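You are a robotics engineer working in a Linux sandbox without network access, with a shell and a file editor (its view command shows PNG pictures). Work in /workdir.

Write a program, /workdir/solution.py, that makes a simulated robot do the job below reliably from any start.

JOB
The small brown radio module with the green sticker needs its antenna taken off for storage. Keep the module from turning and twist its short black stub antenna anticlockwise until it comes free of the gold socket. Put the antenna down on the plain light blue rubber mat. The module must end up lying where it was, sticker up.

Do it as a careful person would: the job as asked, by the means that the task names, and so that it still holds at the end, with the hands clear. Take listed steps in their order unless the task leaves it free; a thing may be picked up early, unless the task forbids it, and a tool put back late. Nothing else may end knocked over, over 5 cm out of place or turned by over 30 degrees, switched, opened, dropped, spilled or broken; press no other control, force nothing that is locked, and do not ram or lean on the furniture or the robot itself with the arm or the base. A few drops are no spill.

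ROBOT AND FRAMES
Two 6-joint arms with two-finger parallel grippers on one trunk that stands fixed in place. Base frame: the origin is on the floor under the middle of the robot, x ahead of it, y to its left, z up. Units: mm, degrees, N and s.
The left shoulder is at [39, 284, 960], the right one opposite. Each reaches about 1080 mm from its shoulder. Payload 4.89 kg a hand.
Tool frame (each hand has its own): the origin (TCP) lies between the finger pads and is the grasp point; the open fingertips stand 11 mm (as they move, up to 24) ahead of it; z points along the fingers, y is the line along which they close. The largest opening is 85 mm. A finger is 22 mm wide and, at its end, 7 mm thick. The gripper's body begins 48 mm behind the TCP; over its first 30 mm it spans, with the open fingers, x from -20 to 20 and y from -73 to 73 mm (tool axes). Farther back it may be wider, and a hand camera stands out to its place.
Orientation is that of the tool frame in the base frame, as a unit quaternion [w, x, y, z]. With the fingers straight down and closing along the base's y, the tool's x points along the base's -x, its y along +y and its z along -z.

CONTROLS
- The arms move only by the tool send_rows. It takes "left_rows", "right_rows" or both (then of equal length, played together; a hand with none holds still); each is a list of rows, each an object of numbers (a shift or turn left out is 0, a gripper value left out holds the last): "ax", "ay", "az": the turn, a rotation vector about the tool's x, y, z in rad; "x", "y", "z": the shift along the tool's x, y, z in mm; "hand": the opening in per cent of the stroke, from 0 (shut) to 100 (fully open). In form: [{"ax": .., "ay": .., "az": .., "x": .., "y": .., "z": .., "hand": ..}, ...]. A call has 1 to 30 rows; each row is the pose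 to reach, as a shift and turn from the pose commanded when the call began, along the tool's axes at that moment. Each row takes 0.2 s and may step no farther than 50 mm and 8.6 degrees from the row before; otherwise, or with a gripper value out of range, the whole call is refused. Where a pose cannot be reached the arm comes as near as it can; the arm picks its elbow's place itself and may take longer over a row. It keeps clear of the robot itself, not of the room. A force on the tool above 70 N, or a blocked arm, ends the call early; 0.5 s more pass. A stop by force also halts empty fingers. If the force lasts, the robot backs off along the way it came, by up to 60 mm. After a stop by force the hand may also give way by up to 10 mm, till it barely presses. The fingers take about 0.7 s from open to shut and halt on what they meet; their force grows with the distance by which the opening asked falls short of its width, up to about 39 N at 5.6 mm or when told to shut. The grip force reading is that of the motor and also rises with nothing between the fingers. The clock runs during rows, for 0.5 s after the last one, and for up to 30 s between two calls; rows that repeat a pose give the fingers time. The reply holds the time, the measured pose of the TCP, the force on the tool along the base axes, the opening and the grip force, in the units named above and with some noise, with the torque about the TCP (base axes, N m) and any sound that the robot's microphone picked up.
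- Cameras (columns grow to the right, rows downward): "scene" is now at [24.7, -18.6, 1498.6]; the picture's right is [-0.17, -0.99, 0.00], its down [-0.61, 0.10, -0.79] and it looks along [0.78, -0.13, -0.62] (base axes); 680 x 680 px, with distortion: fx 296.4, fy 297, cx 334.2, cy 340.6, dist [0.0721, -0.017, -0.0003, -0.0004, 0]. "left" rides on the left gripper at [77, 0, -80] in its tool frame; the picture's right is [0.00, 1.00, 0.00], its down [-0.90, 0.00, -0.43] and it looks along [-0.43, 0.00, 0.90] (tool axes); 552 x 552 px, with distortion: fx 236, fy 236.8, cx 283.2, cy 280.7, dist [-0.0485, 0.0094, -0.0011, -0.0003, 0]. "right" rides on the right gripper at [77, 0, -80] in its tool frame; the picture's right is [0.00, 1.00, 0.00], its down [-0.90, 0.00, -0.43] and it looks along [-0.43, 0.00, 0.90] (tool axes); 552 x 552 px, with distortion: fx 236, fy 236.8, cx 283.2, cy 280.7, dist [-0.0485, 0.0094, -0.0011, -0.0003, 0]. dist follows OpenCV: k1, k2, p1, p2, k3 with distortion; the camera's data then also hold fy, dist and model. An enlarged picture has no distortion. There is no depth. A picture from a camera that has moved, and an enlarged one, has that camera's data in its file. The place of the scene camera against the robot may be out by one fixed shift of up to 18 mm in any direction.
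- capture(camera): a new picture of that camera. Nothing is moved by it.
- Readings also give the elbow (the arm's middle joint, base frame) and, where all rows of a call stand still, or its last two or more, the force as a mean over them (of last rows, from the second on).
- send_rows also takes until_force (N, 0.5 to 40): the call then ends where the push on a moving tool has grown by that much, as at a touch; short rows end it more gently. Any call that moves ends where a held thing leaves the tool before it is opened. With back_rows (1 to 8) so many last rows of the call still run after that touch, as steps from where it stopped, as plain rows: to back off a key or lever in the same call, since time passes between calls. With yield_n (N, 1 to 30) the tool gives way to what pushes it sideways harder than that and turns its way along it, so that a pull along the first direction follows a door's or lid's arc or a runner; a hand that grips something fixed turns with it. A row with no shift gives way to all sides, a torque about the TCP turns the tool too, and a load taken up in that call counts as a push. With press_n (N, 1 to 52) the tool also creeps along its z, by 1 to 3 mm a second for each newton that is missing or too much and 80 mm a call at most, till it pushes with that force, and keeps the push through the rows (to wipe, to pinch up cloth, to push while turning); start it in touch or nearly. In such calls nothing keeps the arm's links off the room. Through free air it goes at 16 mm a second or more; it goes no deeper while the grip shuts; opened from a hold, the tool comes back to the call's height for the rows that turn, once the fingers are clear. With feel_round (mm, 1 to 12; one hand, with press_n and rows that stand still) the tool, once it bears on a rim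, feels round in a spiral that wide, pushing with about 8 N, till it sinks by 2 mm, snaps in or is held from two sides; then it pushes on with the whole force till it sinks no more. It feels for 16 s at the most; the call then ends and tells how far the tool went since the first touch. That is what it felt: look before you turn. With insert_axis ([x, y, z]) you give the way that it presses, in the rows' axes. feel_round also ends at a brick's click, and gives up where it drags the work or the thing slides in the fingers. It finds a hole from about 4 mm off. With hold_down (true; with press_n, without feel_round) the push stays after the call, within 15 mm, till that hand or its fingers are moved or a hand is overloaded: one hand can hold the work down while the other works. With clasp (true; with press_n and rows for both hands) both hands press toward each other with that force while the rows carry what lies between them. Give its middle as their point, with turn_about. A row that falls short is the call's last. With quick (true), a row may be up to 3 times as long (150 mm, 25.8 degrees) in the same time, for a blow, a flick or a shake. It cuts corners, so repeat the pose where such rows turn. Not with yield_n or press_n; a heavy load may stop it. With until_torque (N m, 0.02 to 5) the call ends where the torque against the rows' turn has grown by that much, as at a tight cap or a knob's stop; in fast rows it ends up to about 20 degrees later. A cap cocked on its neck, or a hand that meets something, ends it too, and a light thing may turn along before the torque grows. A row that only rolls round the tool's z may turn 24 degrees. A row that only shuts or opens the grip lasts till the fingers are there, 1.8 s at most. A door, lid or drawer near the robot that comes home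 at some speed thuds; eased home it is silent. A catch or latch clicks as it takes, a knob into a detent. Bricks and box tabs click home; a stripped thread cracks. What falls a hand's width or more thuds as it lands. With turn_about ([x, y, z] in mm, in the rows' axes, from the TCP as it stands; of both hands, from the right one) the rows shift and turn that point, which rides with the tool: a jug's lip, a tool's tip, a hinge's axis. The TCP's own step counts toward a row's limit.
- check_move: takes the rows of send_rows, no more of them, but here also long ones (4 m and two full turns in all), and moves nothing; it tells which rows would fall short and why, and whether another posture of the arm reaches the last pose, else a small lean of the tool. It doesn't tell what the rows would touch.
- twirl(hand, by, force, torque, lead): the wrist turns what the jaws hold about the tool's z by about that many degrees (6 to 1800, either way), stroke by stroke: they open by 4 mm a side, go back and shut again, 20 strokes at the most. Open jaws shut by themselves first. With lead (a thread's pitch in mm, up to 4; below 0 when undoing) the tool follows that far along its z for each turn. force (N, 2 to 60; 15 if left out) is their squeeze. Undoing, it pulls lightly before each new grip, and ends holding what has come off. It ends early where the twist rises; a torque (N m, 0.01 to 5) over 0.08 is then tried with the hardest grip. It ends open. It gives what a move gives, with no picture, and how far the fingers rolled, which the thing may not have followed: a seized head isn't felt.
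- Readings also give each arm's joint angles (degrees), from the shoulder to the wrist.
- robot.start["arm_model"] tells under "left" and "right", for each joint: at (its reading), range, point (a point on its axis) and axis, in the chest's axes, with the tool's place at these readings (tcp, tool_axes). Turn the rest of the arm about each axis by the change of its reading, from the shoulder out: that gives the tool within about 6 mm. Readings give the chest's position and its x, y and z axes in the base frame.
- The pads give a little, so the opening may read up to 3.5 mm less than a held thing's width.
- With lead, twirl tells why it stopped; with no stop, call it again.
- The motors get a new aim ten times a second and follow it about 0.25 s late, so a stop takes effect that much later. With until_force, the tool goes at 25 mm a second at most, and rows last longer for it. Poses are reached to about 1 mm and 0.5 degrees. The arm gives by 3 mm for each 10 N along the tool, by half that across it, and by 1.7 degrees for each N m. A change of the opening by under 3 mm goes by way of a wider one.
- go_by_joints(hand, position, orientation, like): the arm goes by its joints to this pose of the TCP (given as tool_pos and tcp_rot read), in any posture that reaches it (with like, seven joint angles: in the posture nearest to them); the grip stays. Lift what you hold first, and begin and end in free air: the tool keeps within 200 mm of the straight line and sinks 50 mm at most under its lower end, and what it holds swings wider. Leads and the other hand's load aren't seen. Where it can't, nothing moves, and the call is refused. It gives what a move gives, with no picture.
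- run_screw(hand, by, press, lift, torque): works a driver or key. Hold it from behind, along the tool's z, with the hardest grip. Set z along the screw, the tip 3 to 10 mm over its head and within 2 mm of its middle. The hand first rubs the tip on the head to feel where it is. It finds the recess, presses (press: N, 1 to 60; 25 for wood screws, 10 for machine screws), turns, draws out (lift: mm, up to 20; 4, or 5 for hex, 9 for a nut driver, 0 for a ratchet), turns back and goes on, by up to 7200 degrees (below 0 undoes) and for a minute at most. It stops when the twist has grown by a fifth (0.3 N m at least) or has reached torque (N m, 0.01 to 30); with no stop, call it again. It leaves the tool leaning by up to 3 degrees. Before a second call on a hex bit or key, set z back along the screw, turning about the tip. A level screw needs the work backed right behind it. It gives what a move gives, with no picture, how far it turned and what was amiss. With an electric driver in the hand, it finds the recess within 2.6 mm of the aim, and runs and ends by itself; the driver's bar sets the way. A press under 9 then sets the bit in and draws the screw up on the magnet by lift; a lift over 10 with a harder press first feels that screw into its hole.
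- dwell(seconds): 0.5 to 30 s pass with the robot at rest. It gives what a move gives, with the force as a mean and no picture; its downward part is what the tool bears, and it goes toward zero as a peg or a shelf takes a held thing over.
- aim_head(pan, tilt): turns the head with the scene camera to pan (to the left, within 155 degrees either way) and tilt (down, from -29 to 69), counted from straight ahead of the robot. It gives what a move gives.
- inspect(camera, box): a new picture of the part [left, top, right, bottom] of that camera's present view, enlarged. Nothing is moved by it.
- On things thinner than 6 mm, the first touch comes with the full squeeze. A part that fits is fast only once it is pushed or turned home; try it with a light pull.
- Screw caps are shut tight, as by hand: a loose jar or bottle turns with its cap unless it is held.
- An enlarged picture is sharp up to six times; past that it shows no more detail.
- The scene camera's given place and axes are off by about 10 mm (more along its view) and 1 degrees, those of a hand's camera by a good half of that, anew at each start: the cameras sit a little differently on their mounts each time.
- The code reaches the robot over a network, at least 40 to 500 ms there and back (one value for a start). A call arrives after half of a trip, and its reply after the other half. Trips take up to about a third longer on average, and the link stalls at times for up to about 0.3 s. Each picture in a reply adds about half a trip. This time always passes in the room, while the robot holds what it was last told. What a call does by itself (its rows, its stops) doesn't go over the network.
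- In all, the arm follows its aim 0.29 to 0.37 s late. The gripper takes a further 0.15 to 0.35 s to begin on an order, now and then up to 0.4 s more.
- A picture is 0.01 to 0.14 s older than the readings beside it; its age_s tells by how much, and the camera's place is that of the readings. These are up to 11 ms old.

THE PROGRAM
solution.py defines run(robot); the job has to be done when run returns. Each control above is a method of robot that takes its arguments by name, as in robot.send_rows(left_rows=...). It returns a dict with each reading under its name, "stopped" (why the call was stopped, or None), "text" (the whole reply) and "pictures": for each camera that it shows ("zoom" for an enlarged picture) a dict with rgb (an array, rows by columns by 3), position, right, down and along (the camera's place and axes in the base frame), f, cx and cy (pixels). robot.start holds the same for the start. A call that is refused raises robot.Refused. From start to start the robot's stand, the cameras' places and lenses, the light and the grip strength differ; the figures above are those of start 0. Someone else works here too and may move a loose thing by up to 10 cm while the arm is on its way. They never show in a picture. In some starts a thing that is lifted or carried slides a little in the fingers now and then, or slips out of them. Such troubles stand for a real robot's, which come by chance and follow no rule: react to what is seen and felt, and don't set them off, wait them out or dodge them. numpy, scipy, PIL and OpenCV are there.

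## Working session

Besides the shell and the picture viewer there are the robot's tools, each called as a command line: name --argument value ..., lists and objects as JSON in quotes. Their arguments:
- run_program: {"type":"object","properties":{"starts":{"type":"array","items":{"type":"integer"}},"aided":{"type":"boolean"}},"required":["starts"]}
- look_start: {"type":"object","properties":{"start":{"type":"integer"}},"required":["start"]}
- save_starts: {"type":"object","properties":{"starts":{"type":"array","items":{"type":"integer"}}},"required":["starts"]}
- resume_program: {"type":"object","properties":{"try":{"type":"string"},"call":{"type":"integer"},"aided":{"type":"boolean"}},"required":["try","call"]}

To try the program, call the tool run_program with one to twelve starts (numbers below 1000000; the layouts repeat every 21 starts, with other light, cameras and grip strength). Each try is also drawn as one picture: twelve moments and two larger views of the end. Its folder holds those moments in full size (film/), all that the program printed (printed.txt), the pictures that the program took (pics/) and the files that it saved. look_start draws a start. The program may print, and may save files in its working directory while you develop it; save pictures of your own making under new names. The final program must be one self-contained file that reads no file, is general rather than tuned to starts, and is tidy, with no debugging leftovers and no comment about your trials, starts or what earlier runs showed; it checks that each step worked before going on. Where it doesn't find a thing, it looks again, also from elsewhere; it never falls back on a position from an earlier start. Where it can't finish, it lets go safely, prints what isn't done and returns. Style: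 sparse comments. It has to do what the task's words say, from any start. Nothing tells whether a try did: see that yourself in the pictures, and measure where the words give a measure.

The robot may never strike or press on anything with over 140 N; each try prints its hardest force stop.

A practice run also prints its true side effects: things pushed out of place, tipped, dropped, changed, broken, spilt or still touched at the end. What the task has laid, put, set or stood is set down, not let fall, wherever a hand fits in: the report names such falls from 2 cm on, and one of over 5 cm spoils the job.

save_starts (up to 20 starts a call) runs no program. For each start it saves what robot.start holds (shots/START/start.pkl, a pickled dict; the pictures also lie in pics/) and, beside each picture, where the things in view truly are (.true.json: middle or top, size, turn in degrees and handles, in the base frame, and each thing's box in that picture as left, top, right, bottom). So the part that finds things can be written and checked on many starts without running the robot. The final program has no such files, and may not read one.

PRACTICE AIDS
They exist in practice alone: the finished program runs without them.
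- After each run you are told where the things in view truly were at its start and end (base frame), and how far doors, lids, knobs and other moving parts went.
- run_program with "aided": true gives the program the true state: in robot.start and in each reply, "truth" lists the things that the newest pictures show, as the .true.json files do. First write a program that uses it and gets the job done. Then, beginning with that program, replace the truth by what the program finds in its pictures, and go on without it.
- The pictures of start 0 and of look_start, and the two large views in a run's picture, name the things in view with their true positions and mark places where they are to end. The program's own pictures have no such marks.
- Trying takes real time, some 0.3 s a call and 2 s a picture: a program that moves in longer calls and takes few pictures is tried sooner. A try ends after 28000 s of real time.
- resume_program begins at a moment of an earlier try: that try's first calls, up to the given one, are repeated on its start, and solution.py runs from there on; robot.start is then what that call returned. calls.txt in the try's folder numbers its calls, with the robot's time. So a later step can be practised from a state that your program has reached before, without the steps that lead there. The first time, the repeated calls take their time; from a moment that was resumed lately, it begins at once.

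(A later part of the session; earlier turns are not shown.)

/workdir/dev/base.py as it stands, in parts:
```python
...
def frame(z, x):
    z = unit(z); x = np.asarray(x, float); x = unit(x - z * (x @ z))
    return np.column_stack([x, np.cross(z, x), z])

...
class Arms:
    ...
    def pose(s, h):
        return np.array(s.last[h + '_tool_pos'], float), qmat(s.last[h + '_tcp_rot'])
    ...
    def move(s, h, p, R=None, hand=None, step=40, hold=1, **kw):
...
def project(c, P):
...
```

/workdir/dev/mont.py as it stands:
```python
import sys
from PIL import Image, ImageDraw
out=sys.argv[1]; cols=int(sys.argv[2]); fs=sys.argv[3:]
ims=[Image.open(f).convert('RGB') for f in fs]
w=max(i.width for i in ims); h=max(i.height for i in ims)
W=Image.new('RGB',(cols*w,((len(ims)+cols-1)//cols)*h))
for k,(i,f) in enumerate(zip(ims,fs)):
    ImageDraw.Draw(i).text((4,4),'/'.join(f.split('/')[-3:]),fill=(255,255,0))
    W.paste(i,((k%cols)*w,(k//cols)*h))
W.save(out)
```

```bash
cd /workdir; cut -c1-260 runs/011_start0/printed.txt
```

```text
dwell    t=33.6 e=[0.  0.1 0. ] p=[810.5, 70.8, 858.8] w=21.4 FL=[-0.06, -0.15, 0.15] T=[0.01, 0.01, 0.02] | R [759.1, 80.6, 824.9] FR=[-0.17, 0.11, 0.02] [([791.0, 80.0, 805.0], -1.0, 6), ([807.0, 71.0, 832.0], -1.0, 6)]
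dwell    t=35.4 e=[0.  0.1 0. ] p=[810.5, 70.8, 858.8] w=21.4 FL=[0.08, -0.09, -0.12] T=[-0.03, -0.03, -0.01] | R [759.1, 80.6, 824.9] FR=[-0.07, 0.22, 0.11] [([791.0, 80.0, 805.0], -1.0, 6), ([807.0, 71.0, 832.0], -1.0, 6)]
dwell    t=37.3 e=[0.  0.1 0. ] p=[810.5, 70.8, 858.8] w=21.4 FL=[0.29, 0.06, -0.11] T=[0.02, 0.03, 0.03] | R [759.1, 80.6, 824.9] FR=[-0.08, 0.01, 0.17] [([791.0, 80.0, 805.0], -1.0, 6), ([807.0, 71.0, 832.0], -1.0, 6)]
closed   t=39.4 e=[0.  0.2 0. ] p=[810.5, 70.9, 858.8] w=8.3 FL=[-0.1, 0.56, 0.23] T=[0.06, 0.02, -0.03] | R [759.1, 80.5, 824.9] FR=[-0.16, -0.51, 0.22] [([791.0, 80.0, 805.0], -1.0, 6), ([807.0, 71.0, 832.0], -1.0, 6)]
turned   t=41.9 e=[ 1.   0.6 -0.1] p=[811.5, 71.3, 858.9] w=8.3 FL=[-3.46, 1.29, 0.81] T=[0.02, -0.05, -0.01] | R [760.4, 80.0, 825.2] FR=[2.33, -1.12, 0.63] [([792.0, 80.0, 805.0], -1.0, 6), ([808.0, 70.0, 832.0], 89.0, 7)]
pulled   t=43.8 e=[ 0.9  0.6 -1.4] p=[811.6, 71.3, 859.1] w=8.3 FL=[-3.11, 1.19, -1.11] T=[-0.04, -0.01, 0.0] | R [760.5, 79.9, 825.3] FR=[2.85, -1.13, 0.84] [([792.0, 79.0, 805.0], -1.0, 6), ([808.0, 70.0, 832.0], 89.0, 7)]
back     t=45.6 e=[ 1.2  0.2 -0.1] p=[811.7, 70.9, 858.9] w=8.3 FL=[-3.01, 2.83, 0.31] T=[0.08, 0.05, -0.03] | R [760.6, 79.8, 825.2] FR=[2.75, -2.23, 0.62] [([792.0, 79.0, 805.0], -2.0, 7), ([808.0, 70.0, 832.0], 89.0, 7)]
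rolled   t=51.0 e=[ 0.6 -0.4 -0.3] p=[811.1, 70.3, 858.7] w=16.3 FL=[0.01, -0.07, -0.13] T=[-0.01, -0.02, -0.01] | R [759.6, 81.0, 825.1] FR=[-0.12, 0.0, 0.03] [([792.0, 81.0, 805.0], -1.0, 6), ([807.0, 72.0, 832.0], 89.0, 7)]
closed   t=53.3 e=[ 0.4  0.4 -0.1] p=[810.9, 71.1, 858.9] w=7.5 FL=[-0.03, 1.02, 0.26] T=[0.05, -0.01, 0.0] | R [759.7, 80.8, 825.0] FR=[0.21, -1.03, 0.16] [([792.0, 80.0, 805.0], -1.0, 6), ([807.0, 71.0, 832.0], 89.0, 7)]
turned   t=55.8 e=[ 0.4 -0.1 -0.3] p=[810.9, 70.6, 858.9] w=7.5 FL=[-0.63, 3.09, 0.12] T=[0.06, -0.07, 0.01] | R [759.9, 80.3, 825.0] FR=[0.64, -2.75, 0.32] [([792.0, 80.0, 805.0], -2.0, 7), ([808.0, 70.0, 832.0], 178.0, 7)]
pulled   t=57.7 e=[-0.  -0.  -0.7] p=[810.7, 70.7, 859.9] w=7.5 FL=[-0.58, 2.84, -1.81] T=[0.02, -0.1, 0.0] | R [759.7, 80.5, 825.9] FR=[0.7, -2.44, 2.08] [([792.0, 80.0, 805.0], -2.0, 6), ([808.0, 71.0, 833.0], 178.0, 7)]
back     t=59.5 e=[ 0.5  0.5 -0.3] p=[811.0, 71.2, 858.9] w=7.5 FL=[-0.86, 1.69, -0.04] T=[-0.01, -0.04, -0.03] | R [759.5, 80.6, 825.2] FR=[0.56, -1.91, 0.94] [([792.0, 80.0, 805.0], -1.0, 7), ([807.0, 71.0, 832.0], 178.0, 7)]
rolled   t=64.1 e=[ 1.1 -1.1 -1.4] p=[811.6, 69.6, 857.8] w=16.5 FL=[-0.18, -0.14, -0.03] T=[0.04, -0.05, 0.05] | R [759.5, 80.9, 825.2] FR=[0.01, -0.05, 0.09] [([792.0, 81.0, 805.0], -1.0, 7), ([807.0, 72.0, 832.0], 178.0, 7)]
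closed   t=66.2 e=[ 1.1 -0.2 -1.5] p=[811.6, 70.5, 857.7] w=8.2 FL=[-0.08, 1.7, -0.11] T=[0.09, 0.0, -0.02] | R [759.7, 80.2, 825.2] FR=[0.21, -2.16, 0.0] [([792.0, 80.0, 805.0], -2.0, 7), ([807.0, 71.0, 832.0], 177.0, 7)]
turned   t=68.7 e=[ 0.4  0.3 -1. ] p=[811.0, 71.0, 858.3] w=8.2 FL=[-1.83, 3.16, -0.09] T=[0.11, -0.02, -0.01] | R [760.2, 79.8, 825.5] FR=[1.75, -3.24, 1.04] [([792.0, 79.0, 805.0], -2.0, 7), ([808.0, 70.0, 833.0], -93.0, 7)]
pulled   t=70.6 e=[ 0.5  0.5 -1.8] p=[811.3, 71.2, 859.0] w=8.2 FL=[-1.88, 3.58, -0.86] T=[0.09, -0.05, 0.0] | R [760.4, 79.7, 826.0] FR=[1.53, -3.58, 1.77] [([792.0, 79.0, 805.0], -2.0, 7), ([808.0, 70.0, 833.0], -93.0, 7)]
back     t=72.5 e=[ 1.   0.2 -1. ] p=[811.6, 70.9, 858.3] w=8.2 FL=[-1.98, 3.84, -0.14] T=[0.11, -0.02, 0.0] | R [760.5, 79.6, 825.4] FR=[1.98, -3.62, 0.78] [([792.0, 79.0, 805.0], -2.0, 7), ([808.0, 70.0, 833.0], -93.0, 7)]
rolled   t=77.6 e=[ 0.6  0.1 -0.1] p=[811.2, 70.8, 859.2] w=16.4 FL=[0.01, 0.16, -0.25] T=[-0.01, -0.01, 0.0] | R [759.6, 80.8, 825.2] FR=[0.33, 0.14, 0.16] [([792.0, 81.0, 805.0], -1.0, 7), ([807.0, 72.0, 832.0], -92.0, 7)]
closed   t=79.9 e=[ 0.6  0.4 -0. ] p=[811.2, 71.1, 859.3] w=8.0 FL=[-0.24, 1.15, 0.12] T=[0.1, 0.01, 0.03] | R [759.6, 80.5, 825.2] FR=[0.14, -0.81, 0.32] [([792.0, 80.0, 805.0], -1.0, 7), ([807.0, 71.0, 832.0], -93.0, 7)]
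turned   t=82.4 e=[0.7 0.8 0.3] p=[811.3, 71.5, 859.8] w=8.0 FL=[-1.46, 1.97, -1.41] T=[0.07, -0.04, -0.04] | R [759.9, 80.5, 825.6] FR=[1.67, -1.91, 0.99] [([792.0, 80.0, 805.0], -1.0, 7), ([808.0, 71.0, 833.0], -3.0, 7)]
pulled   t=84.3 e=[ 1.3  0.9 -1. ] p=[812.1, 71.6, 860.0] w=8.0 FL=[-2.82, 2.64, -1.82] T=[0.09, 0.0, -0.02] | R [760.4, 80.5, 826.0] FR=[2.92, -2.93, 1.9] [([792.0, 80.0, 805.0], -1.0, 7), ([808.0, 71.0, 833.0], -3.0, 7)]
back     t=86.2 e=[ 1.   0.6 -0. ] p=[811.6, 71.3, 859.5] w=8.0 FL=[-1.74, 3.02, -1.7] T=[0.08, -0.01, 0.01] | R [760.0, 80.3, 825.5] FR=[1.9, -2.79, 1.36] [([792.0, 80.0, 805.0], -1.0, 7), ([808.0, 71.0, 833.0], -3.0, 7)]
rolled   t=90.7 e=[ 1.6 -0.   0.1] p=[812.2, 70.7, 859.6] w=16.5 FL=[-0.17, -0.29, -0.18] T=[0.01, 0.02, 0.02] | R [759.5, 81.1, 824.9] FR=[-0.2, -0.03, 0.18] [([792.0, 81.0, 805.0], -1.0, 7), ([807.0, 72.0, 833.0], -3.0, 7)]
closed   t=92.8 e=[1.5 0.4 0.1] p=[812.1, 71.1, 859.6] w=8.1 FL=[-0.19, 1.71, 0.05] T=[0.11, 0.01, 0.01] | R [759.7, 80.7, 824.9] FR=[0.2, -1.64, 0.3] [([792.0, 80.0, 805.0], -1.0, 7), ([807.0, 71.0, 833.0], -4.0, 7)]
turned   t=95.3 e=[1.1 0.8 0.4] p=[811.7, 71.5, 860.1] w=8.1 FL=[-3.51, 4.27, 2.41] T=[0.16, 0.04, -0.03] | R [760.2, 79.9, 825.0] FR=[2.0, -3.46, 0.4] [([792.0, 79.0, 804.0], -1.0, 7), ([808.0, 70.0, 833.0], 86.0, 8)]
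pulled   t=97.2 e=[ 0.9  1.2 -1.1] p=[811.7, 71.9, 860.1] w=8.1 FL=[-1.72, 2.66, 0.99] T=[0.1, 0.04, 0.01] | R [760.1, 80.1, 825.0] FR=[1.55, -3.19, 0.78] [([792.0, 80.0, 805.0], -1.0, 7), ([808.0, 70.0, 833.0], 86.0, 7)]
pulled2  t=99.0 e=[ 0.6  1.2 -2.6] p=[811.6, 71.9, 860.1] w=8.1 FL=[-2.47, 2.56, -0.97] T=[0.09, -0.02, -0.02] | R [760.3, 80.3, 825.1] FR=[2.69, -2.4, 0.68] [([792.0, 80.0, 805.0], -1.0, 7), ([808.0, 71.0, 833.0], 86.0, 7)]
back     t=102.8 e=[0.5 0.9 0.3] p=[811.1, 71.6, 860.0] w=8.1 FL=[-0.6, 3.43, 2.29] T=[0.09, -0.02, -0.03] | R [759.8, 80.1, 825.0] FR=[0.94, -3.12, 0.78] [([792.0, 80.0, 804.0], -1.0, 7), ([808.0, 70.0, 833.0], 86.0, 7)]
rolled   t=108.2 e=[ 1.3  0.2 -0.4] p=[811.9, 70.9, 859.3] w=16.3 FL=[-0.04, 0.11, 0.03] T=[0.05, 0.0, -0.02] | R [759.5, 80.9, 825.2] FR=[0.15, 0.17, 0.57] [([792.0, 81.0, 805.0], -1.0, 7), ([807.0, 72.0, 833.0], 86.0, 7)]
closed   t=110.5 e=[ 1.3  0.5 -0.5] p=[811.9, 71.2, 859.2] w=8.1 FL=[-0.06, 1.25, 0.2] T=[0.08, 0.01, 0.01] | R [759.6, 80.6, 825.2] FR=[-0.06, -1.23, 0.56] [([792.0, 80.0, 805.0], -1.0, 7), ([807.0, 71.0, 833.0], 85.0, 7)]
turned   t=112.9 e=[ 0.6  0.8 -0.2] p=[811.2, 71.5, 859.7] w=8.1 FL=[-0.66, 3.34, -0.13] T=[0.15, -0.08, -0.02] | R [759.7, 80.1, 825.3] FR=[0.19, -3.33, 1.37] [([792.0, 80.0, 805.0], -1.0, 7), ([808.0, 70.0, 833.0], 175.0, 7)]
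pulled   t=114.8 e=[ 0.3  0.8 -1.7] p=[811.1, 71.5, 859.7] w=8.1 FL=[-0.67, 3.53, -0.14] T=[0.14, -0.07, -0.02] | R [759.7, 80.2, 825.3] FR=[0.3, -3.54, 1.15] [([792.0, 80.0, 805.0], -1.0, 7), ([808.0, 70.0, 833.0], 175.0, 7)]
pulled2  t=116.7 e=[ 1.2  0.6 -1.4] p=[812.2, 71.3, 861.4] w=8.1 FL=[-2.04, 2.91, -3.59] T=[0.13, -0.03, 0.0] | R [760.5, 80.1, 827.1] FR=[1.77, -3.11, 3.97] [([793.0, 80.0, 806.0], -1.0, 7), ([809.0, 70.0, 835.0], 175.0, 7)]
back     t=120.5 e=[1.2 0.4 0.3] p=[811.8, 71.1, 860.2] w=8.1 FL=[-2.24, 3.7, -1.67] T=[0.13, 0.02, 0.0] | R [760.5, 80.0, 825.8] FR=[2.64, -3.74, 1.78] [([792.0, 79.0, 805.0], -1.0, 7), ([809.0, 70.0, 833.0], 175.0, 7)]
rolled   t=125.4 e=[0.5 0.1 0.6] p=[811.1, 70.8, 860.5] w=16.4 FL=[-0.12, -0.22, -0.05] T=[-0.02, 0.02, -0.01] | R [759.3, 81.3, 825.4] FR=[-0.24, -0.01, 0.61] [([792.0, 81.0, 805.0], -1.0, 7), ([807.0, 72.0, 833.0], 176.0, 7)]
closed   t=127.5 e=[0.5 0.5 0.7] p=[811.1, 71.2, 860.6] w=8.3 FL=[-0.03, 0.99, 0.02] T=[0.08, -0.01, 0.03] | R [759.4, 81.0, 825.4] FR=[0.12, -1.17, 0.44] [([792.0, 80.0, 805.0], -1.0, 7), ([808.0, 71.0, 833.0], 175.0, 7)]
turned   t=130.0 e=[0.9 0.6 0.6] p=[811.6, 71.3, 860.7] w=8.3 FL=[-0.83, 1.32, 2.53] T=[0.08, -0.02, -0.02] | R [760.0, 80.6, 825.1] FR=[1.57, -2.1, 0.74] [([792.0, 80.0, 804.0], -1.0, 7), ([808.0, 71.0, 833.0], -95.0, 7)]
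pulled   t=131.8 e=[ 0.9  0.5 -0.8] p=[811.7, 71.2, 860.7] w=8.3 FL=[-2.91, 1.98, 0.9] T=[0.12, 0.04, -0.01] | R [760.2, 80.7, 825.1] FR=[2.15, -1.94, 0.62] [([792.0, 80.0, 805.0], -1.0, 7), ([808.0, 71.0, 833.0], -95.0, 7)]
pulled2  t=133.7 e=[ 1.3 -0.  -1.7] p=[812.3, 70.7, 861.3] w=8.3 FL=[-2.59, 2.87, -2.0] T=[0.09, 0.01, -0.06] | R [760.6, 80.3, 825.9] FR=[2.47, -2.53, 1.94] [([792.0, 80.0, 805.0], -1.0, 7), ([809.0, 71.0, 834.0], -95.0, 7)]
back     t=137.5 e=[0.6 0.1 0.7] p=[811.3, 70.8, 860.8] w=8.3 FL=[-0.41, 2.98, 0.17] T=[0.12, -0.05, -0.02] | R [759.7, 80.3, 825.2] FR=[0.87, -2.86, 0.95] [([792.0, 80.0, 805.0], -1.0, 7), ([808.0, 71.0, 833.0], -95.0, 7)]
rolled   t=143.1 e=[ 1.2 -0.5  0.7] p=[811.9, 70.2, 860.8] w=15.5 FL=[-0.19, -0.45, 0.0] T=[-0.02, 0.03, 0.0] | R [759.6, 81.0, 825.3] FR=[-0.49, -0.18, 0.65] [([792.0, 81.0, 805.0], -1.0, 7), ([807.0, 72.0, 833.0], -95.0, 7)]
closed   t=145.2 e=[ 1.3 -0.   0.7] p=[812.0, 70.7, 860.8] w=7.6 FL=[-0.01, 2.12, 0.01] T=[0.11, 0.03, -0.01] | R [759.6, 80.3, 825.3] FR=[0.3, -1.87, 0.51] [([792.0, 80.0, 805.0], -1.0, 7), ([808.0, 71.0, 833.0], -96.0, 7)]
turned   t=147.7 e=[0.8 0.4 0.8] p=[811.5, 71.1, 861.0] w=7.6 FL=[-0.7, 3.17, 0.91] T=[0.1, -0.05, -0.02] | R [759.8, 80.1, 825.3] FR=[1.03, -3.0, 0.66] [([792.0, 80.0, 805.0], -1.0, 7), ([808.0, 70.0, 833.0], -6.0, 7)]
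pulled   t=149.6 e=[ 0.8  0.7 -0.9] p=[811.7, 71.4, 860.8] w=7.6 FL=[-1.41, 2.04, -0.57] T=[0.07, -0.03, -0.05] | R [760.0, 80.4, 825.4] FR=[1.24, -2.26, 0.91] [([792.0, 80.0, 805.0], -1.0, 7), ([808.0, 71.0, 833.0], -6.0, 7)]
back     t=151.4 e=[0.8 1.1 0.6] p=[811.5, 71.8, 860.8] w=7.6 FL=[-1.1, 1.81, 0.17] T=[0.05, 0.01, 0.02] | R [759.8, 80.6, 825.3] FR=[1.19, -2.21, 0.8] [([792.0, 80.0, 805.0], -1.0, 7), ([808.0, 71.0, 833.0], -6.0, 7)]
rolled   t=156.0 e=[ 1.1 -1.1 -0.1] p=[811.8, 69.6, 860.1] w=15.9 FL=[0.09, 0.0, -0.39] T=[0.01, 0.01, 0.05] | R [759.6, 81.0, 825.3] FR=[0.19, -0.05, 0.87] [([792.0, 81.0, 805.0], -1.0, 7), ([808.0, 72.0, 833.0], -6.0, 7)]
closed   t=158.3 e=[ 1.2 -0.1 -0.3] p=[811.9, 70.6, 859.9] w=7.9 FL=[0.22, 1.87, 0.0] T=[0.08, -0.01, 0.01] | R [759.7, 80.0, 825.2] FR=[0.02, -2.07, 0.88] [([792.0, 80.0, 805.0], -1.0, 7), ([808.0, 71.0, 833.0], -6.0, 7)]
turned   t=160.8 e=[ 0.7  0.4 -0.2] p=[811.4, 71.1, 860.2] w=7.9 FL=[-0.67, 3.36, 0.07] T=[0.16, 0.04, -0.05] | R [759.7, 80.1, 825.2] FR=[0.37, -2.52, 0.57] [([792.0, 80.0, 805.0], -1.0, 7), ([808.0, 70.0, 833.0], 84.0, 8)]
pulled   t=162.7 e=[ 0.9  0.6 -0.6] p=[811.8, 71.3, 861.3] w=7.9 FL=[-1.17, 2.81, -0.05] T=[0.14, 0.03, -0.04] | R [759.9, 80.1, 825.2] FR=[1.39, -2.55, 0.55] [([792.0, 80.0, 805.0], -1.0, 7), ([808.0, 70.0, 834.0], 84.0, 8)]
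pulled2  t=164.5 e=[ 0.8  0.6 -0.2] p=[811.9, 71.3, 863.2] w=7.9 FL=[-0.09, 0.28, -0.03] T=[-0.03, -0.03, 0.01] | R [759.6, 81.3, 825.1] FR=[0.27, 0.0, 0.61] [([791.0, 81.0, 805.0], -1.0, 7), ([808.0, 70.0, 836.0], 84.0, 8)]
up       t=166.4 e=[1.1 0.  0.4] p=[813.7, 70.8, 875.7] w=7.9 FL=[0.07, 0.28, 0.1] T=[0.04, 0.01, 0.0] | R [759.6, 81.1, 825.1] FR=[-0.03, 0.13, 0.06] [([792.0, 81.0, 805.0], -1.0, 7), ([810.0, 70.0, 849.0], 84.0, 8)]
[([792.0, 81.0, 805.0], -1.0, 7), ([810.0, 70.0, 849.0], 84.0, 8)]
```

```bash
cd /workdir; cat > dev/ik.py <<'EOF'
import sys, pickle
sys.path.insert(0,'dev')
from base import *
from scipy.optimize import least_squares
st=pickle.load(open('shots/0/start.pkl','rb'))
def fk(h,q):
    m=st['arm_model'][h]; R=np.eye(3); t=np.array(st['chest position']); pts=[]
    for a,p,d in zip(m['axis'],m['point'],np.radians(q-np.array(m['at']))):
        pts.append(R@p+t)
        S=Rot.from_rotvec(np.array(a)*d).as_matrix()
        t=t+R@(p-S@p); R=R@S
    return R@m['tcp']+t, R@np.array(m['tool_axes']).T, np.array(pts)
def ik(h,p,R,q0=None):
    q0=np.array(st['arm_model'][h]['at']) if q0 is None else np.array(q0,float)
    def f(q):
        a,b,_=fk(h,q); return np.r_[a-p,200*Rot.from_matrix(b.T@R).as_rotvec(),1e-3*(q-q0)]
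    s=least_squares(f,q0); return s.x,np.linalg.norm(s.fun[:6]),fk(h,s.x)[2]
if __name__=='__main__':
    np.set_printoptions(precision=0,suppress=True,linewidth=200)
    for spot in ([935,-160],[950,-185],[935,-110],[885,-60]):
      for th in (30,40):
        for az in (-10,-20,-30,-45):
            u=np.array([np.cos(np.radians(az)),np.sin(np.radians(az)),0]); t=np.radians(th)
            R=frame(u*np.cos(t)-[0,0,np.sin(t)],[0,0,1])
            p=np.array([*spot,806])+24*u-51*R[:,2]
            q,e,pts=ik('left',p,R,[20,60,0,40,130,90,-150])
            print(spot,th,az,q,round(e,1),pts[4],pts[5])
EOF
python3 dev/ik.py
```

```text
[935, -160] 30 -10 [  31.   82.    0.   31.  171.  108. -169.] 0.0 [728.  16. 867.] [663. -93. 867.]
[935, -160] 30 -20 [  28.   79.   -0.   38.  177.   97. -176.] 0.0 [734.  54. 866.] [675. -58. 866.]
[935, -160] 30 -30 [  25.   77.    0.   41.  178.   86. -182.] 0.0 [744.  91. 866.] [691. -24. 866.]
[935, -160] 30 -45 [  21.   78.    0.   40.  176.   69. -193.] 0.0 [768. 140. 868.] [723.  22. 868.]
[935, -160] 40 -10 [  30.   80.    0.   27.  155.  105. -167.] 0.0 [743.  18. 920.] [680. -92. 920.]
[935, -160] 40 -20 [  28.   77.    0.   34.  160.   96. -175.] 0.0 [748.  51. 918.] [689. -61. 918.]
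[935, -160] 40 -30 [  25.   76.   -0.   37.  162.   86. -183.] 0.0 [757.  83. 918.] [703. -32. 918.]
[935, -160] 40 -45 [  22.   76.   -0.   36.  159.   72. -195.] 0.0 [778. 125. 920.] [731.   7. 921.]
[950, -185] 30 -10 [  32.   92.   -0.   10.  160.  109. -169.] 0.0 [745.  -9. 868.] [ 679. -117.  868.]
[950, -185] 30 -20 [  29.   85.   -0.   24.  169.   98. -175.] 0.0 [751.  29. 866.] [690. -82. 866.]
[950, -185] 30 -30 [  26.   83.   -0.   28.  172.   87. -182.] 0.0 [762.  66. 866.] [706. -48. 866.]
[950, -185] 30 -45 [  22.   83.   -0.   28.  169.   70. -192.] 0.0 [786. 115. 868.] [738.  -2. 868.]
[950, -185] 40 -10 [  31.   93.   -0.    0.  141.  105. -166.] 3.7 [758.  -3. 919.] [ 693. -112.  919.]
[950, -185] 40 -20 [  29.   85.   -0.   16.  151.   97. -174.] 0.0 [766.  26. 918.] [705. -85. 918.]
[950, -185] 40 -30 [  26.   83.    0.   21.  154.   87. -182.] 0.0 [775.  58. 918.] [719. -56. 918.]
[950, -185] 40 -45 [  23.   83.   -0.   21.  151.   73. -195.] 0.0 [796. 100. 920.] [746. -17. 920.]
[935, -110] 30 -10 [  28.   76.   -0.   45.  179.  105. -171.] 0.0 [722.  67. 867.] [663. -46. 867.]
[935, -110] 30 -20 [  25.   74.   -0.   49.  183.   94. -178.] 0.0 [727. 105. 866.] [674. -10. 866.]
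[935, -110] 30 -30 [  22.   73.    0.   51.  184.   83. -184.] 0.0 [736. 142. 866.] [689.  24. 866.]
[935, -110] 30 -45 [  18.   73.    0.   50.  180.   67. -194.] 0.0 [759. 190. 869.] [721.  69. 869.]
[935, -110] 40 -10 [  27.   73.    0.   42.  164.  103. -169.] 0.0 [736.  68. 919.] [679. -45. 919.]
[935, -110] 40 -20 [  25.   71.   -0.   46.  167.   94. -177.] 0.0 [741. 101. 918.] [688. -15. 918.]
[935, -110] 40 -30 [  22.   71.   -0.   47.  168.   84. -185.] 0.0 [749. 132. 918.] [701.  15. 918.]
[935, -110] 40 -45 [  19.   71.   -0.   46.  164.   70. -198.] 0.0 [769. 174. 921.] [728.  54. 921.]
[885, -60] 30 -10 [  26.   66.    0.   66.  191.  104. -172.] 0.0 [668. 117. 867.] [612.   2. 867.]
[885, -60] 30 -20 [  23.   65.    0.   69.  194.   92. -179.] 0.0 [672. 155. 866.] [623.  38. 866.]
[885, -60] 30 -30 [  20.   65.   -0.   70.  194.   81. -185.] 0.0 [681. 192. 866.] [638.  72. 866.]
[885, -60] 30 -45 [  15.   65.    0.   69.  190.   64. -196.] 0.0 [702. 240. 869.] [669. 117. 869.]
[885, -60] 40 -10 [  25.   63.    0.   64.  176.  102. -170.] 0.0 [682. 118. 919.] [628.   3. 919.]
[885, -60] 40 -20 [  23.   62.    0.   67.  178.   92. -178.] 0.0 [686. 151. 918.] [637.  33. 918.]
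[885, -60] 40 -30 [  20.   61.    0.   68.  179.   82. -186.] 0.0 [694. 182. 918.] [650.  62. 918.]
[885, -60] 40 -45 [  16.   61.    0.   67.  174.   68. -199.] 0.0 [712. 223. 922.] [677. 101. 922.]
```

```bash
cd /workdir; cat dev/base.py > solution.py; cat >> solution.py <<'EOF'

def tr(r):
    return [(t['centre'], t['yaw'], t['tilt']) for t in r.get('truth', []) if t['name'] in ('radio module', 'stub antenna', 'blue heat mat')]

def run(robot):
    A = Arms(robot)
    def look(h, tgt, w, c=None):
        c = robot.capture(camera=h)['pictures'][h]
        u, v = project(c, tgt)
        r = robot.inspect(camera=h, box=[int(u-w), int(v-w), int(u+w), int(v+w)])
        print('look', h, tr(r))
    p, R = A.cmd['right']
    r = A.move('right', p, hand=55, hold=3); print(tr(r))
    r = A.move('right', p - 40 * R[:, 2] + [0, 0, 10], step=15); print(tr(r))
    r = A.move('right', np.array([600, -330, 950.])); print(tr(r))
    t = np.radians(40); az = np.radians(-10)
    u = np.array([np.cos(az), np.sin(az), 0])
    R = frame(u*np.cos(t)-[0,0,np.sin(t)],[0,0,1])
    end = np.array([935,-160,805.]) + 24*u
    p = end - 51*R[:,2]
    r = A.move('left', p + [0,0,30], R); print(r['text'], tr(r))
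    look('left', end, 100)
    r = A.move('left', p + [0,0,6]); print(tr(r))
    r = A.move('left', p - [0,0,8], step=1.5, until_force=1.5); print(r['text'], tr(r))
    look('right', end, 60)
    r = A.move('left', A.cmd['left'][0], hand=22, hold=4); print(r['text'], tr(r))
    for i in range(3):
        r = robot.dwell(seconds=1); print(tr(r))
    r = A.move('left', A.cmd['left'][0] - 30*R[:,2] + [0,0,20]); print(tr(r))
    look('left', end, 100)
    look('right', end, 60)
    r = robot.dwell(seconds=10); print(tr(r))
EOF
```

```text
(no output)
```

resume_program --try "011_start0" --call 77 --aided true

```text
start 0: the program ran to its end; ended at 208 s after 20 calls; force stops 0; side effects: none; picture: runs/012_start0/film.png
truly, at the start (base frame, mm): radio module middle [791.0, 80.0, 805.0], turned 0.0 degrees; stub antenna middle [807.0, 71.0, 832.0], turned 0.0 degrees; blue repair board middle [790.0, -400.0, 801.0], turned -90.0 degrees; flux pen middle [876.0, -186.0, 806.0], turned -88.0 degrees; coin cell marked C middle [915.0, 428.0, 802.0], turned 30.0 degrees
truly, at the end (base frame, mm): radio module middle [792.0, 81.0, 805.0], turned -1.0 degrees; flux pen middle [876.0, -186.0, 806.0], turned -88.0 degrees; stub antenna middle [932.0, -160.0, 806.0], turned -99.0 degrees; blue heat mat middle [950.0, -185.0, 801.0], turned -90.0 degrees; flux brush middle [931.0, -54.0, 806.0], turned -10.0 degrees; clogged fume filter middle [1079.0, -172.0, 882.0], turned -90.0 degrees; alcohol dispenser middle [1040.0, -35.0, 842.0], turned -90.0 degrees; fume fan middle [1100.0, -172.0, 869.0], turned -90.0 degrees; soldering iron cord middle [1007.0, -353.0, 807.0]; blue repair board middle [790.0, -400.0, 801.0], turned -90.0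 degrees; orange mains cable middle [1206.0, 1.0, 805.0]; soldering iron middle [1156.0, -420.0, 833.0], turned 0.0 degrees; soldering station switch middle [1207.0, -330.0, 872.0], turned to -12.0 degrees (shut -12.0, open 12.0); soldering station middle [1225.0, -300.0, 835.0], turned -90.0 degrees; purple pasted board middle [965.0, -510.0, 801.0], turned -78.0 degrees; solder reel middle [1045.0, -495.0, 813.0], turned -70.0 degrees
truly, parts that move: soldering station switch turns from -12 (shut) to 12 (open) degrees: -12 at the start, -12 to -12 on the way, -12 at the end; iron heat knob turns from -120 (shut) to 120 (open) degrees: -0 at the start, -0 to -0 on the way, -0 at the end
ght_wrist_torque: [-0.02, 0.0, 0.0]
right_width: 47.1
right_finger_force: 0.0
right_joint angles: [-7.0, 9.0, 0.0, 137.5, 191.2, 85.0, -5.0]
right_elbow: [125.9, -421.9, 1378.9]
left joints allow a turn about the tool's z of: [0.0, -340.0]
chest position: [0.0, 0.1, 959.9]
chest axes: [[1.0, 0.0, 0.0], [0.0, 1.0, 0.0], [0.0, 0.0, 1.0]]
head pan, tilt: [-9.5, 38.1]
stopped in row 7 (left hand): the force on the tool changed by as much as was asked; the commanded pose now lies on the row's line, as far along as the tool got [([792.0, 81.0, 805.0], -1.0, 7), ([941.0, -161.0, 821.0], -29.0, 51), ([950.0, -185.0, 801.0], -90.0, 0)]
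look right [([792.0, 81.0, 805.0], -1.0, 7), ([941.0, -161.0, 821.0], -29.0, 51), ([950.0, -185.0, 801.0], -90.0, 0)]
time: 187.1
left_tool_pos: [920.3, -157.5, 839.1]
left_tcp_rot: [0.035, 0.902, -0.078, 0.424]
left_wrist_force: [0.5, 0.9, -0.6]
left_mean force: [0.04, 0.01, 0.14]
left_wrist_torque: [0.0, -0.01, 0.01]
left_width: 18.4
left_finger_force: 0.0
left_joint angles: [30.0, 79.8, 0.0, 27.4, 155.7, 105.5, -166.9]
left_elbow: [418.5, 203.7, 1033.8]
right_tool_pos: [598.3, -329.5, 951.3]
right_tcp_rot: [0.382, 0.0, 0.924, 0.001]
right_wrist_force: [1.0, 0.0, -0.2]
right_mean force: [-0.07, -0.16, -0.15]
right_wrist_torque: [0.01, 0.02, 0.04]
right_width: 47.1
right_finger_force: 0.1
right_joint angles: [-7.0, 9.0, 0.0, 137.5, 191.2, 85.0, -5.0]
right_elbow: [125.9, -421.9, 1378.9]
left joints allow a turn about the tool's z of: [0.0, -340.0]
chest position: [0.0, 0.1, 959.9]
chest axes: [[1.0, 0.0, 0.0], [0.0, 1.0, 0.0], [0.0, 0.0, 1.0]]
head pan, tilt: [-9.5, 38.1] [([792.0, 81.0, 805.0], -1.0, 7), ([932.0, -160.0, 806.0], -99.0, 90), ([950.0, -185.0, 801.0], -90.0, 0)]
[([792.0, 81.0, 805.0], -1.0, 7), ([932.0, -160.0, 806.0], -99.0, 90), ([950.0, -185.0, 801.0], -90.0, 0)]
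[([792.0, 81.0, 805.0], -1.0, 7), ([932.0, -160.0, 806.0], -99.0, 90), ([950.0, -185.0, 801.0], -90.0, 0)]
[([792.0, 81.0, 805.0], -1.0, 7), ([932.0, -160.0, 806.0], -99.0, 90), ([950.0, -185.0, 801.0], -90.0, 0)]
[([792.0, 81.0, 805.0], -1.0, 7), ([932.0, -160.0, 806.0], -99.0, 90), ([950.0, -185.0, 801.0], -90.0, 0)]
look left [([792.0, 81.0, 805.0], -1.0, 7), ([932.0, -160.0, 806.0], -99.0, 90), ([950.0, -185.0, 801.0], -90.0, 0)]
look right [([792.0, 81.0, 805.0], -1.0, 7), ([932.0, -160.0, 806.0], -99.0, 90), ([950.0, -185.0, 801.0], -90.0, 0)]
[([792.0, 81.0, 805.0], -1.0, 7), ([932.0, -160.0, 806.0], -99.0, 90), ([950.0, -185.0, 801.0], -90.0, 0)]
```

```bash
cd /workdir; grep -E "^(\[|look|stopped|left_tool_pos|sound|heard)" runs/012_start0/printed.txt | cut -c1-260; python3 dev/mont.py pics/a.png 4 runs/012_start0/pics/*zoom.png runs/012_start0/pics/*left.png runs/012_start0/pics/*right.png
```

```text
[([792.0, 81.0, 805.0], -1.0, 7), ([810.0, 70.0, 849.0], 84.0, 8), ([950.0, -185.0, 801.0], -90.0, 0)]
[([792.0, 81.0, 805.0], -1.0, 7), ([810.0, 70.0, 849.0], 83.0, 7), ([950.0, -185.0, 801.0], -90.0, 0)]
[([792.0, 81.0, 805.0], -1.0, 7), ([810.0, 70.0, 849.0], 83.0, 7), ([950.0, -185.0, 801.0], -90.0, 0)]
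left_tool_pos: [922.0, -158.4, 868.1]
look left [([792.0, 81.0, 805.0], -1.0, 7), ([942.0, -162.0, 850.0], -29.0, 51), ([950.0, -185.0, 801.0], -90.0, 0)]
[([792.0, 81.0, 805.0], -1.0, 7), ([942.0, -161.0, 826.0], -29.0, 51), ([950.0, -185.0, 801.0], -90.0, 0)]
stopped stopped in row 7 (left hand): the force on the tool changed by as much as was asked; the commanded pose now lies on the row's line, as far along as the tool got
left_tool_pos: [921.1, -157.5, 839.0]
stopped in row 7 (left hand): the force on the tool changed by as much as was asked; the commanded pose now lies on the row's line, as far along as the tool got [([792.0, 81.0, 805.0], -1.0, 7), ([941.0, -161.0, 821.0], -29.0, 51), ([950.0, -185.0, 801.0], -90
look right [([792.0, 81.0, 805.0], -1.0, 7), ([941.0, -161.0, 821.0], -29.0, 51), ([950.0, -185.0, 801.0], -90.0, 0)]
left_tool_pos: [920.3, -157.5, 839.1]
[([792.0, 81.0, 805.0], -1.0, 7), ([932.0, -160.0, 806.0], -99.0, 90), ([950.0, -185.0, 801.0], -90.0, 0)]
[([792.0, 81.0, 805.0], -1.0, 7), ([932.0, -160.0, 806.0], -99.0, 90), ([950.0, -185.0, 801.0], -90.0, 0)]
[([792.0, 81.0, 805.0], -1.0, 7), ([932.0, -160.0, 806.0], -99.0, 90), ([950.0, -185.0, 801.0], -90.0, 0)]
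[([792.0, 81.0, 805.0], -1.0, 7), ([932.0, -160.0, 806.0], -99.0, 90), ([950.0, -185.0, 801.0], -90.0, 0)]
look left [([792.0, 81.0, 805.0], -1.0, 7), ([932.0, -160.0, 806.0], -99.0, 90), ([950.0, -185.0, 801.0], -90.0, 0)]
look right [([792.0, 81.0, 805.0], -1.0, 7), ([932.0, -160.0, 806.0], -99.0, 90), ([950.0, -185.0, 801.0], -90.0, 0)]
[([792.0, 81.0, 805.0], -1.0, 7), ([932.0, -160.0, 806.0], -99.0, 90), ([950.0, -185.0, 801.0], -90.0, 0)]
```

View /workdir/pics/a.png

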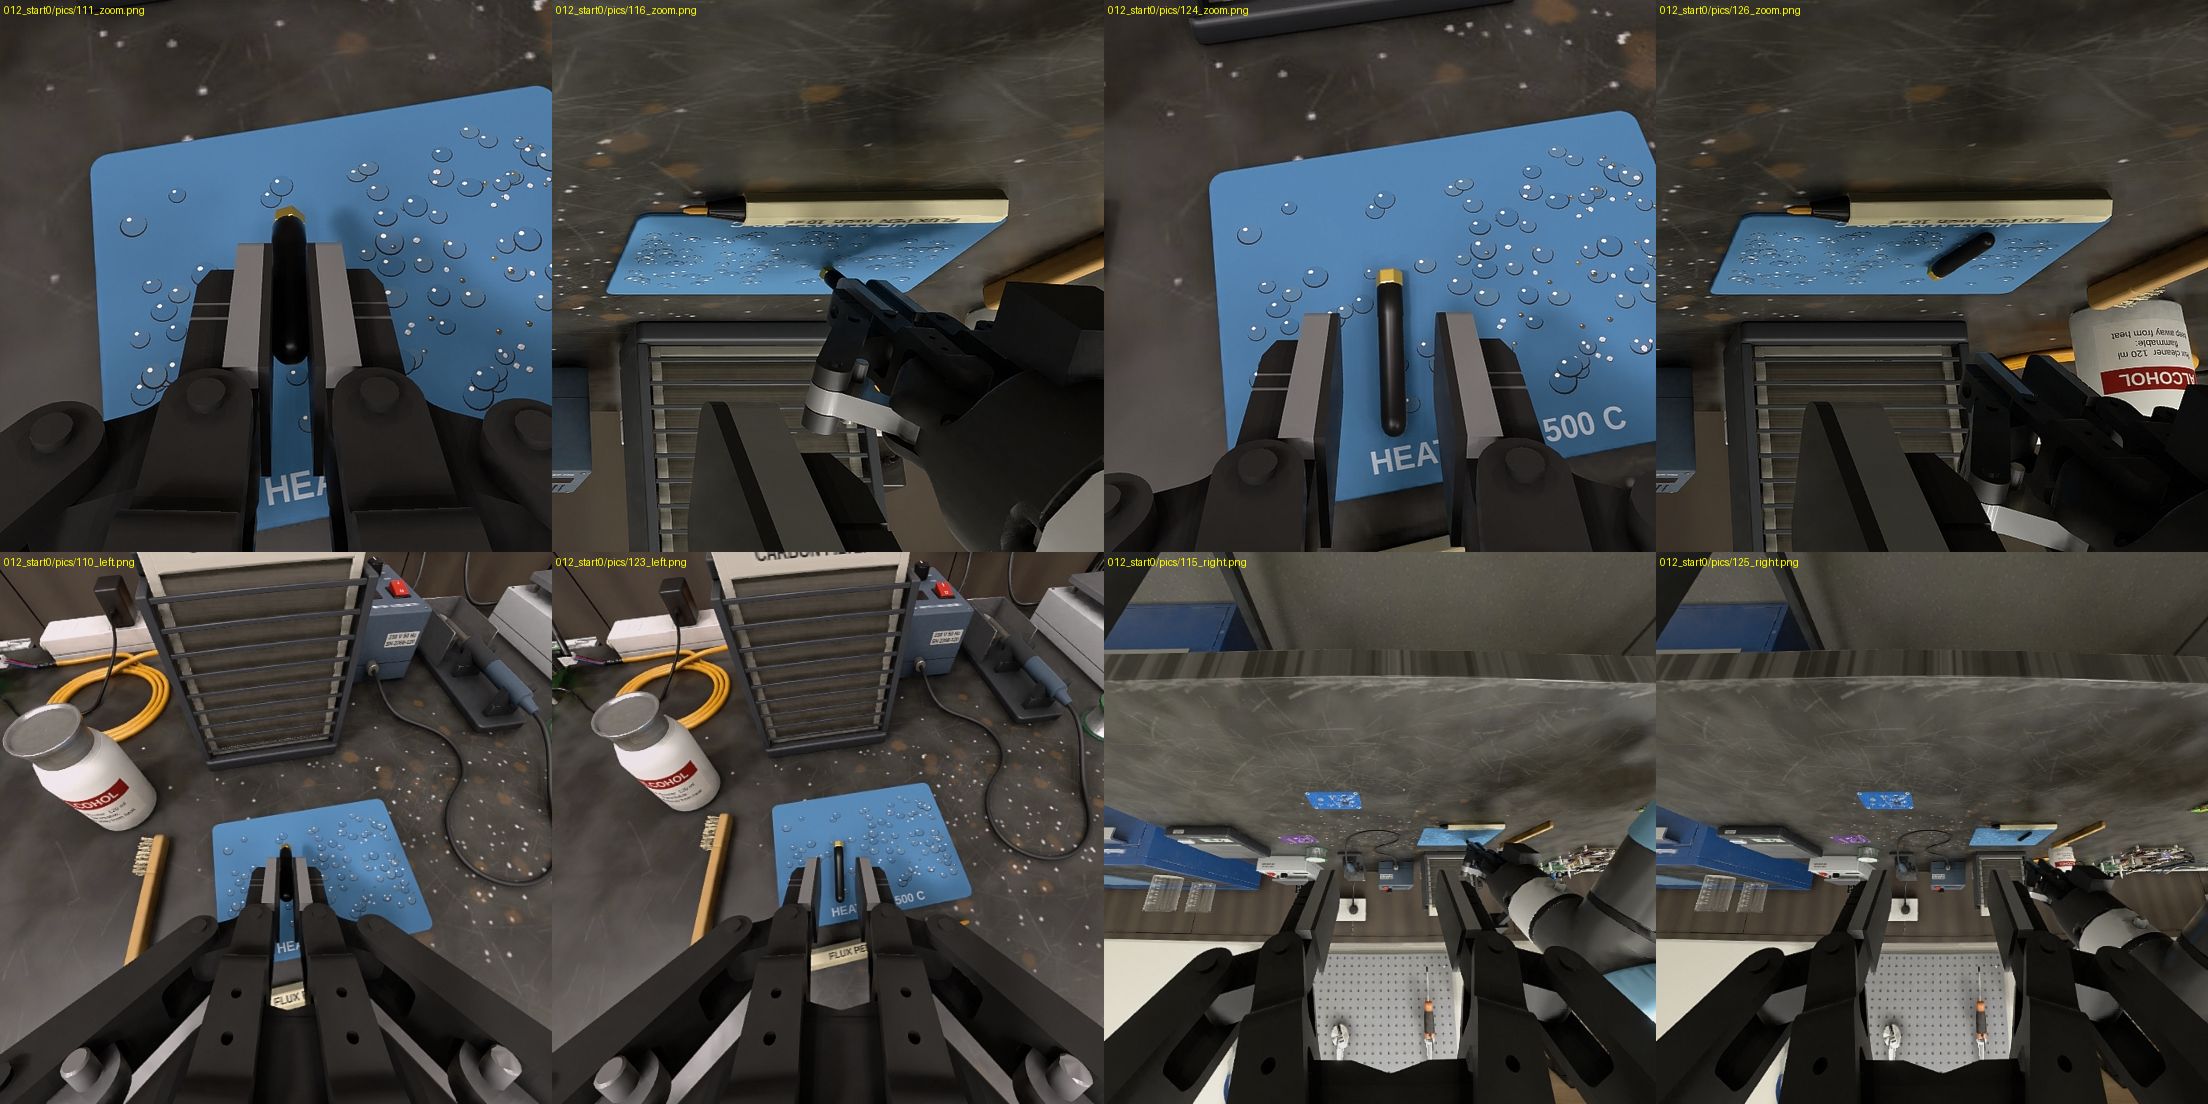

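```bash
cd /workdir; cat dev/base.py > solution.py; cat >> solution.py <<'EOF'

def run(robot):
    import pickle
    A = Arms(robot)
    T = {}
    def note(r):
        for t in r.get('truth', []):
            if t['name'] in T and T[t['name']]['centre'] != t['centre']: print('MOVED', r.get('time'), t, T[t['name']])
            T[t['name']] = t
    note(robot.start)
    mount = {}
    for h in ('left', 'right'):
        p, R = A.pose(h); c = robot.start['pictures'][h]
        mount[h] = dict(c, **{k: R.T @ c[k] for k in ('right', 'down', 'along')}, position=R.T @ (c['position'] - p))
    out = []
    def look(h, tgt, half):
        p, R = A.pose(h); m = mount[h]
        c = dict(m, **{k: R @ m[k] for k in ('right', 'down', 'along')}, position=R @ m['position'] + p)
        u, v = project(c, tgt); w = half * c['f'] / ((tgt - c['position']) @ c['along'])
        r = robot.inspect(camera=h, box=[int(u-w), int(v-w), int(u+w), int(v+w)]); note(r)
        out.append((h, r['pictures']['zoom'], p, R, dict(T)))
    M = lambda: np.array(T['radio module']['centre'])
    def az(a): return [np.cos(np.radians(a)), np.sin(np.radians(a)), 0]
    note(A.move('left', M() + [0,0,125], frame([0,0,-1], az(180)), hold=2))
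    look('left', M() + [5,0,10], 65)
    note(A.move('left', M() + [0,0,110], frame([0,0,-1], az(90)), hold=2))
    look('left', M() + [5,0,10], 55)
    note(A.move('left', M() + [20,0,110], frame([-0.12,0,-1], az(5)), hold=2))
    look('left', M() + [5,0,10], 55)
    note(A.move('left', M() + [10,45,95], frame([0,-0.4,-0.9], az(90)), hold=2))
    look('left', M() + [5,0,15], 55)
    note(A.move('right', M() + [70,-265,130], frame([0.2,0,-1], az(180)), hold=2))
    look('right', M() + [160,-265,0], 130)
    th = np.radians(45)
    RR = frame([np.cos(th), 0, -np.sin(th)], [-1, 0, 0])
    note(A.move('right', M() + [-45,-60,70], RR, hand=55))
    note(A.move('right', M() + [-32,0,22], RR, step=20, hand=55, hold=2))
    look('left', M() + [5,0,15], 55)
    note(A.move('left', M() + [24,-9,95], frame([-0.12,0,-1], az(5)), hand=25, hold=2))
    look('left', M() + [5,0,15], 55)
    pickle.dump(out, open('views.pkl', 'wb'))
EOF
```

```text
(no output)
```

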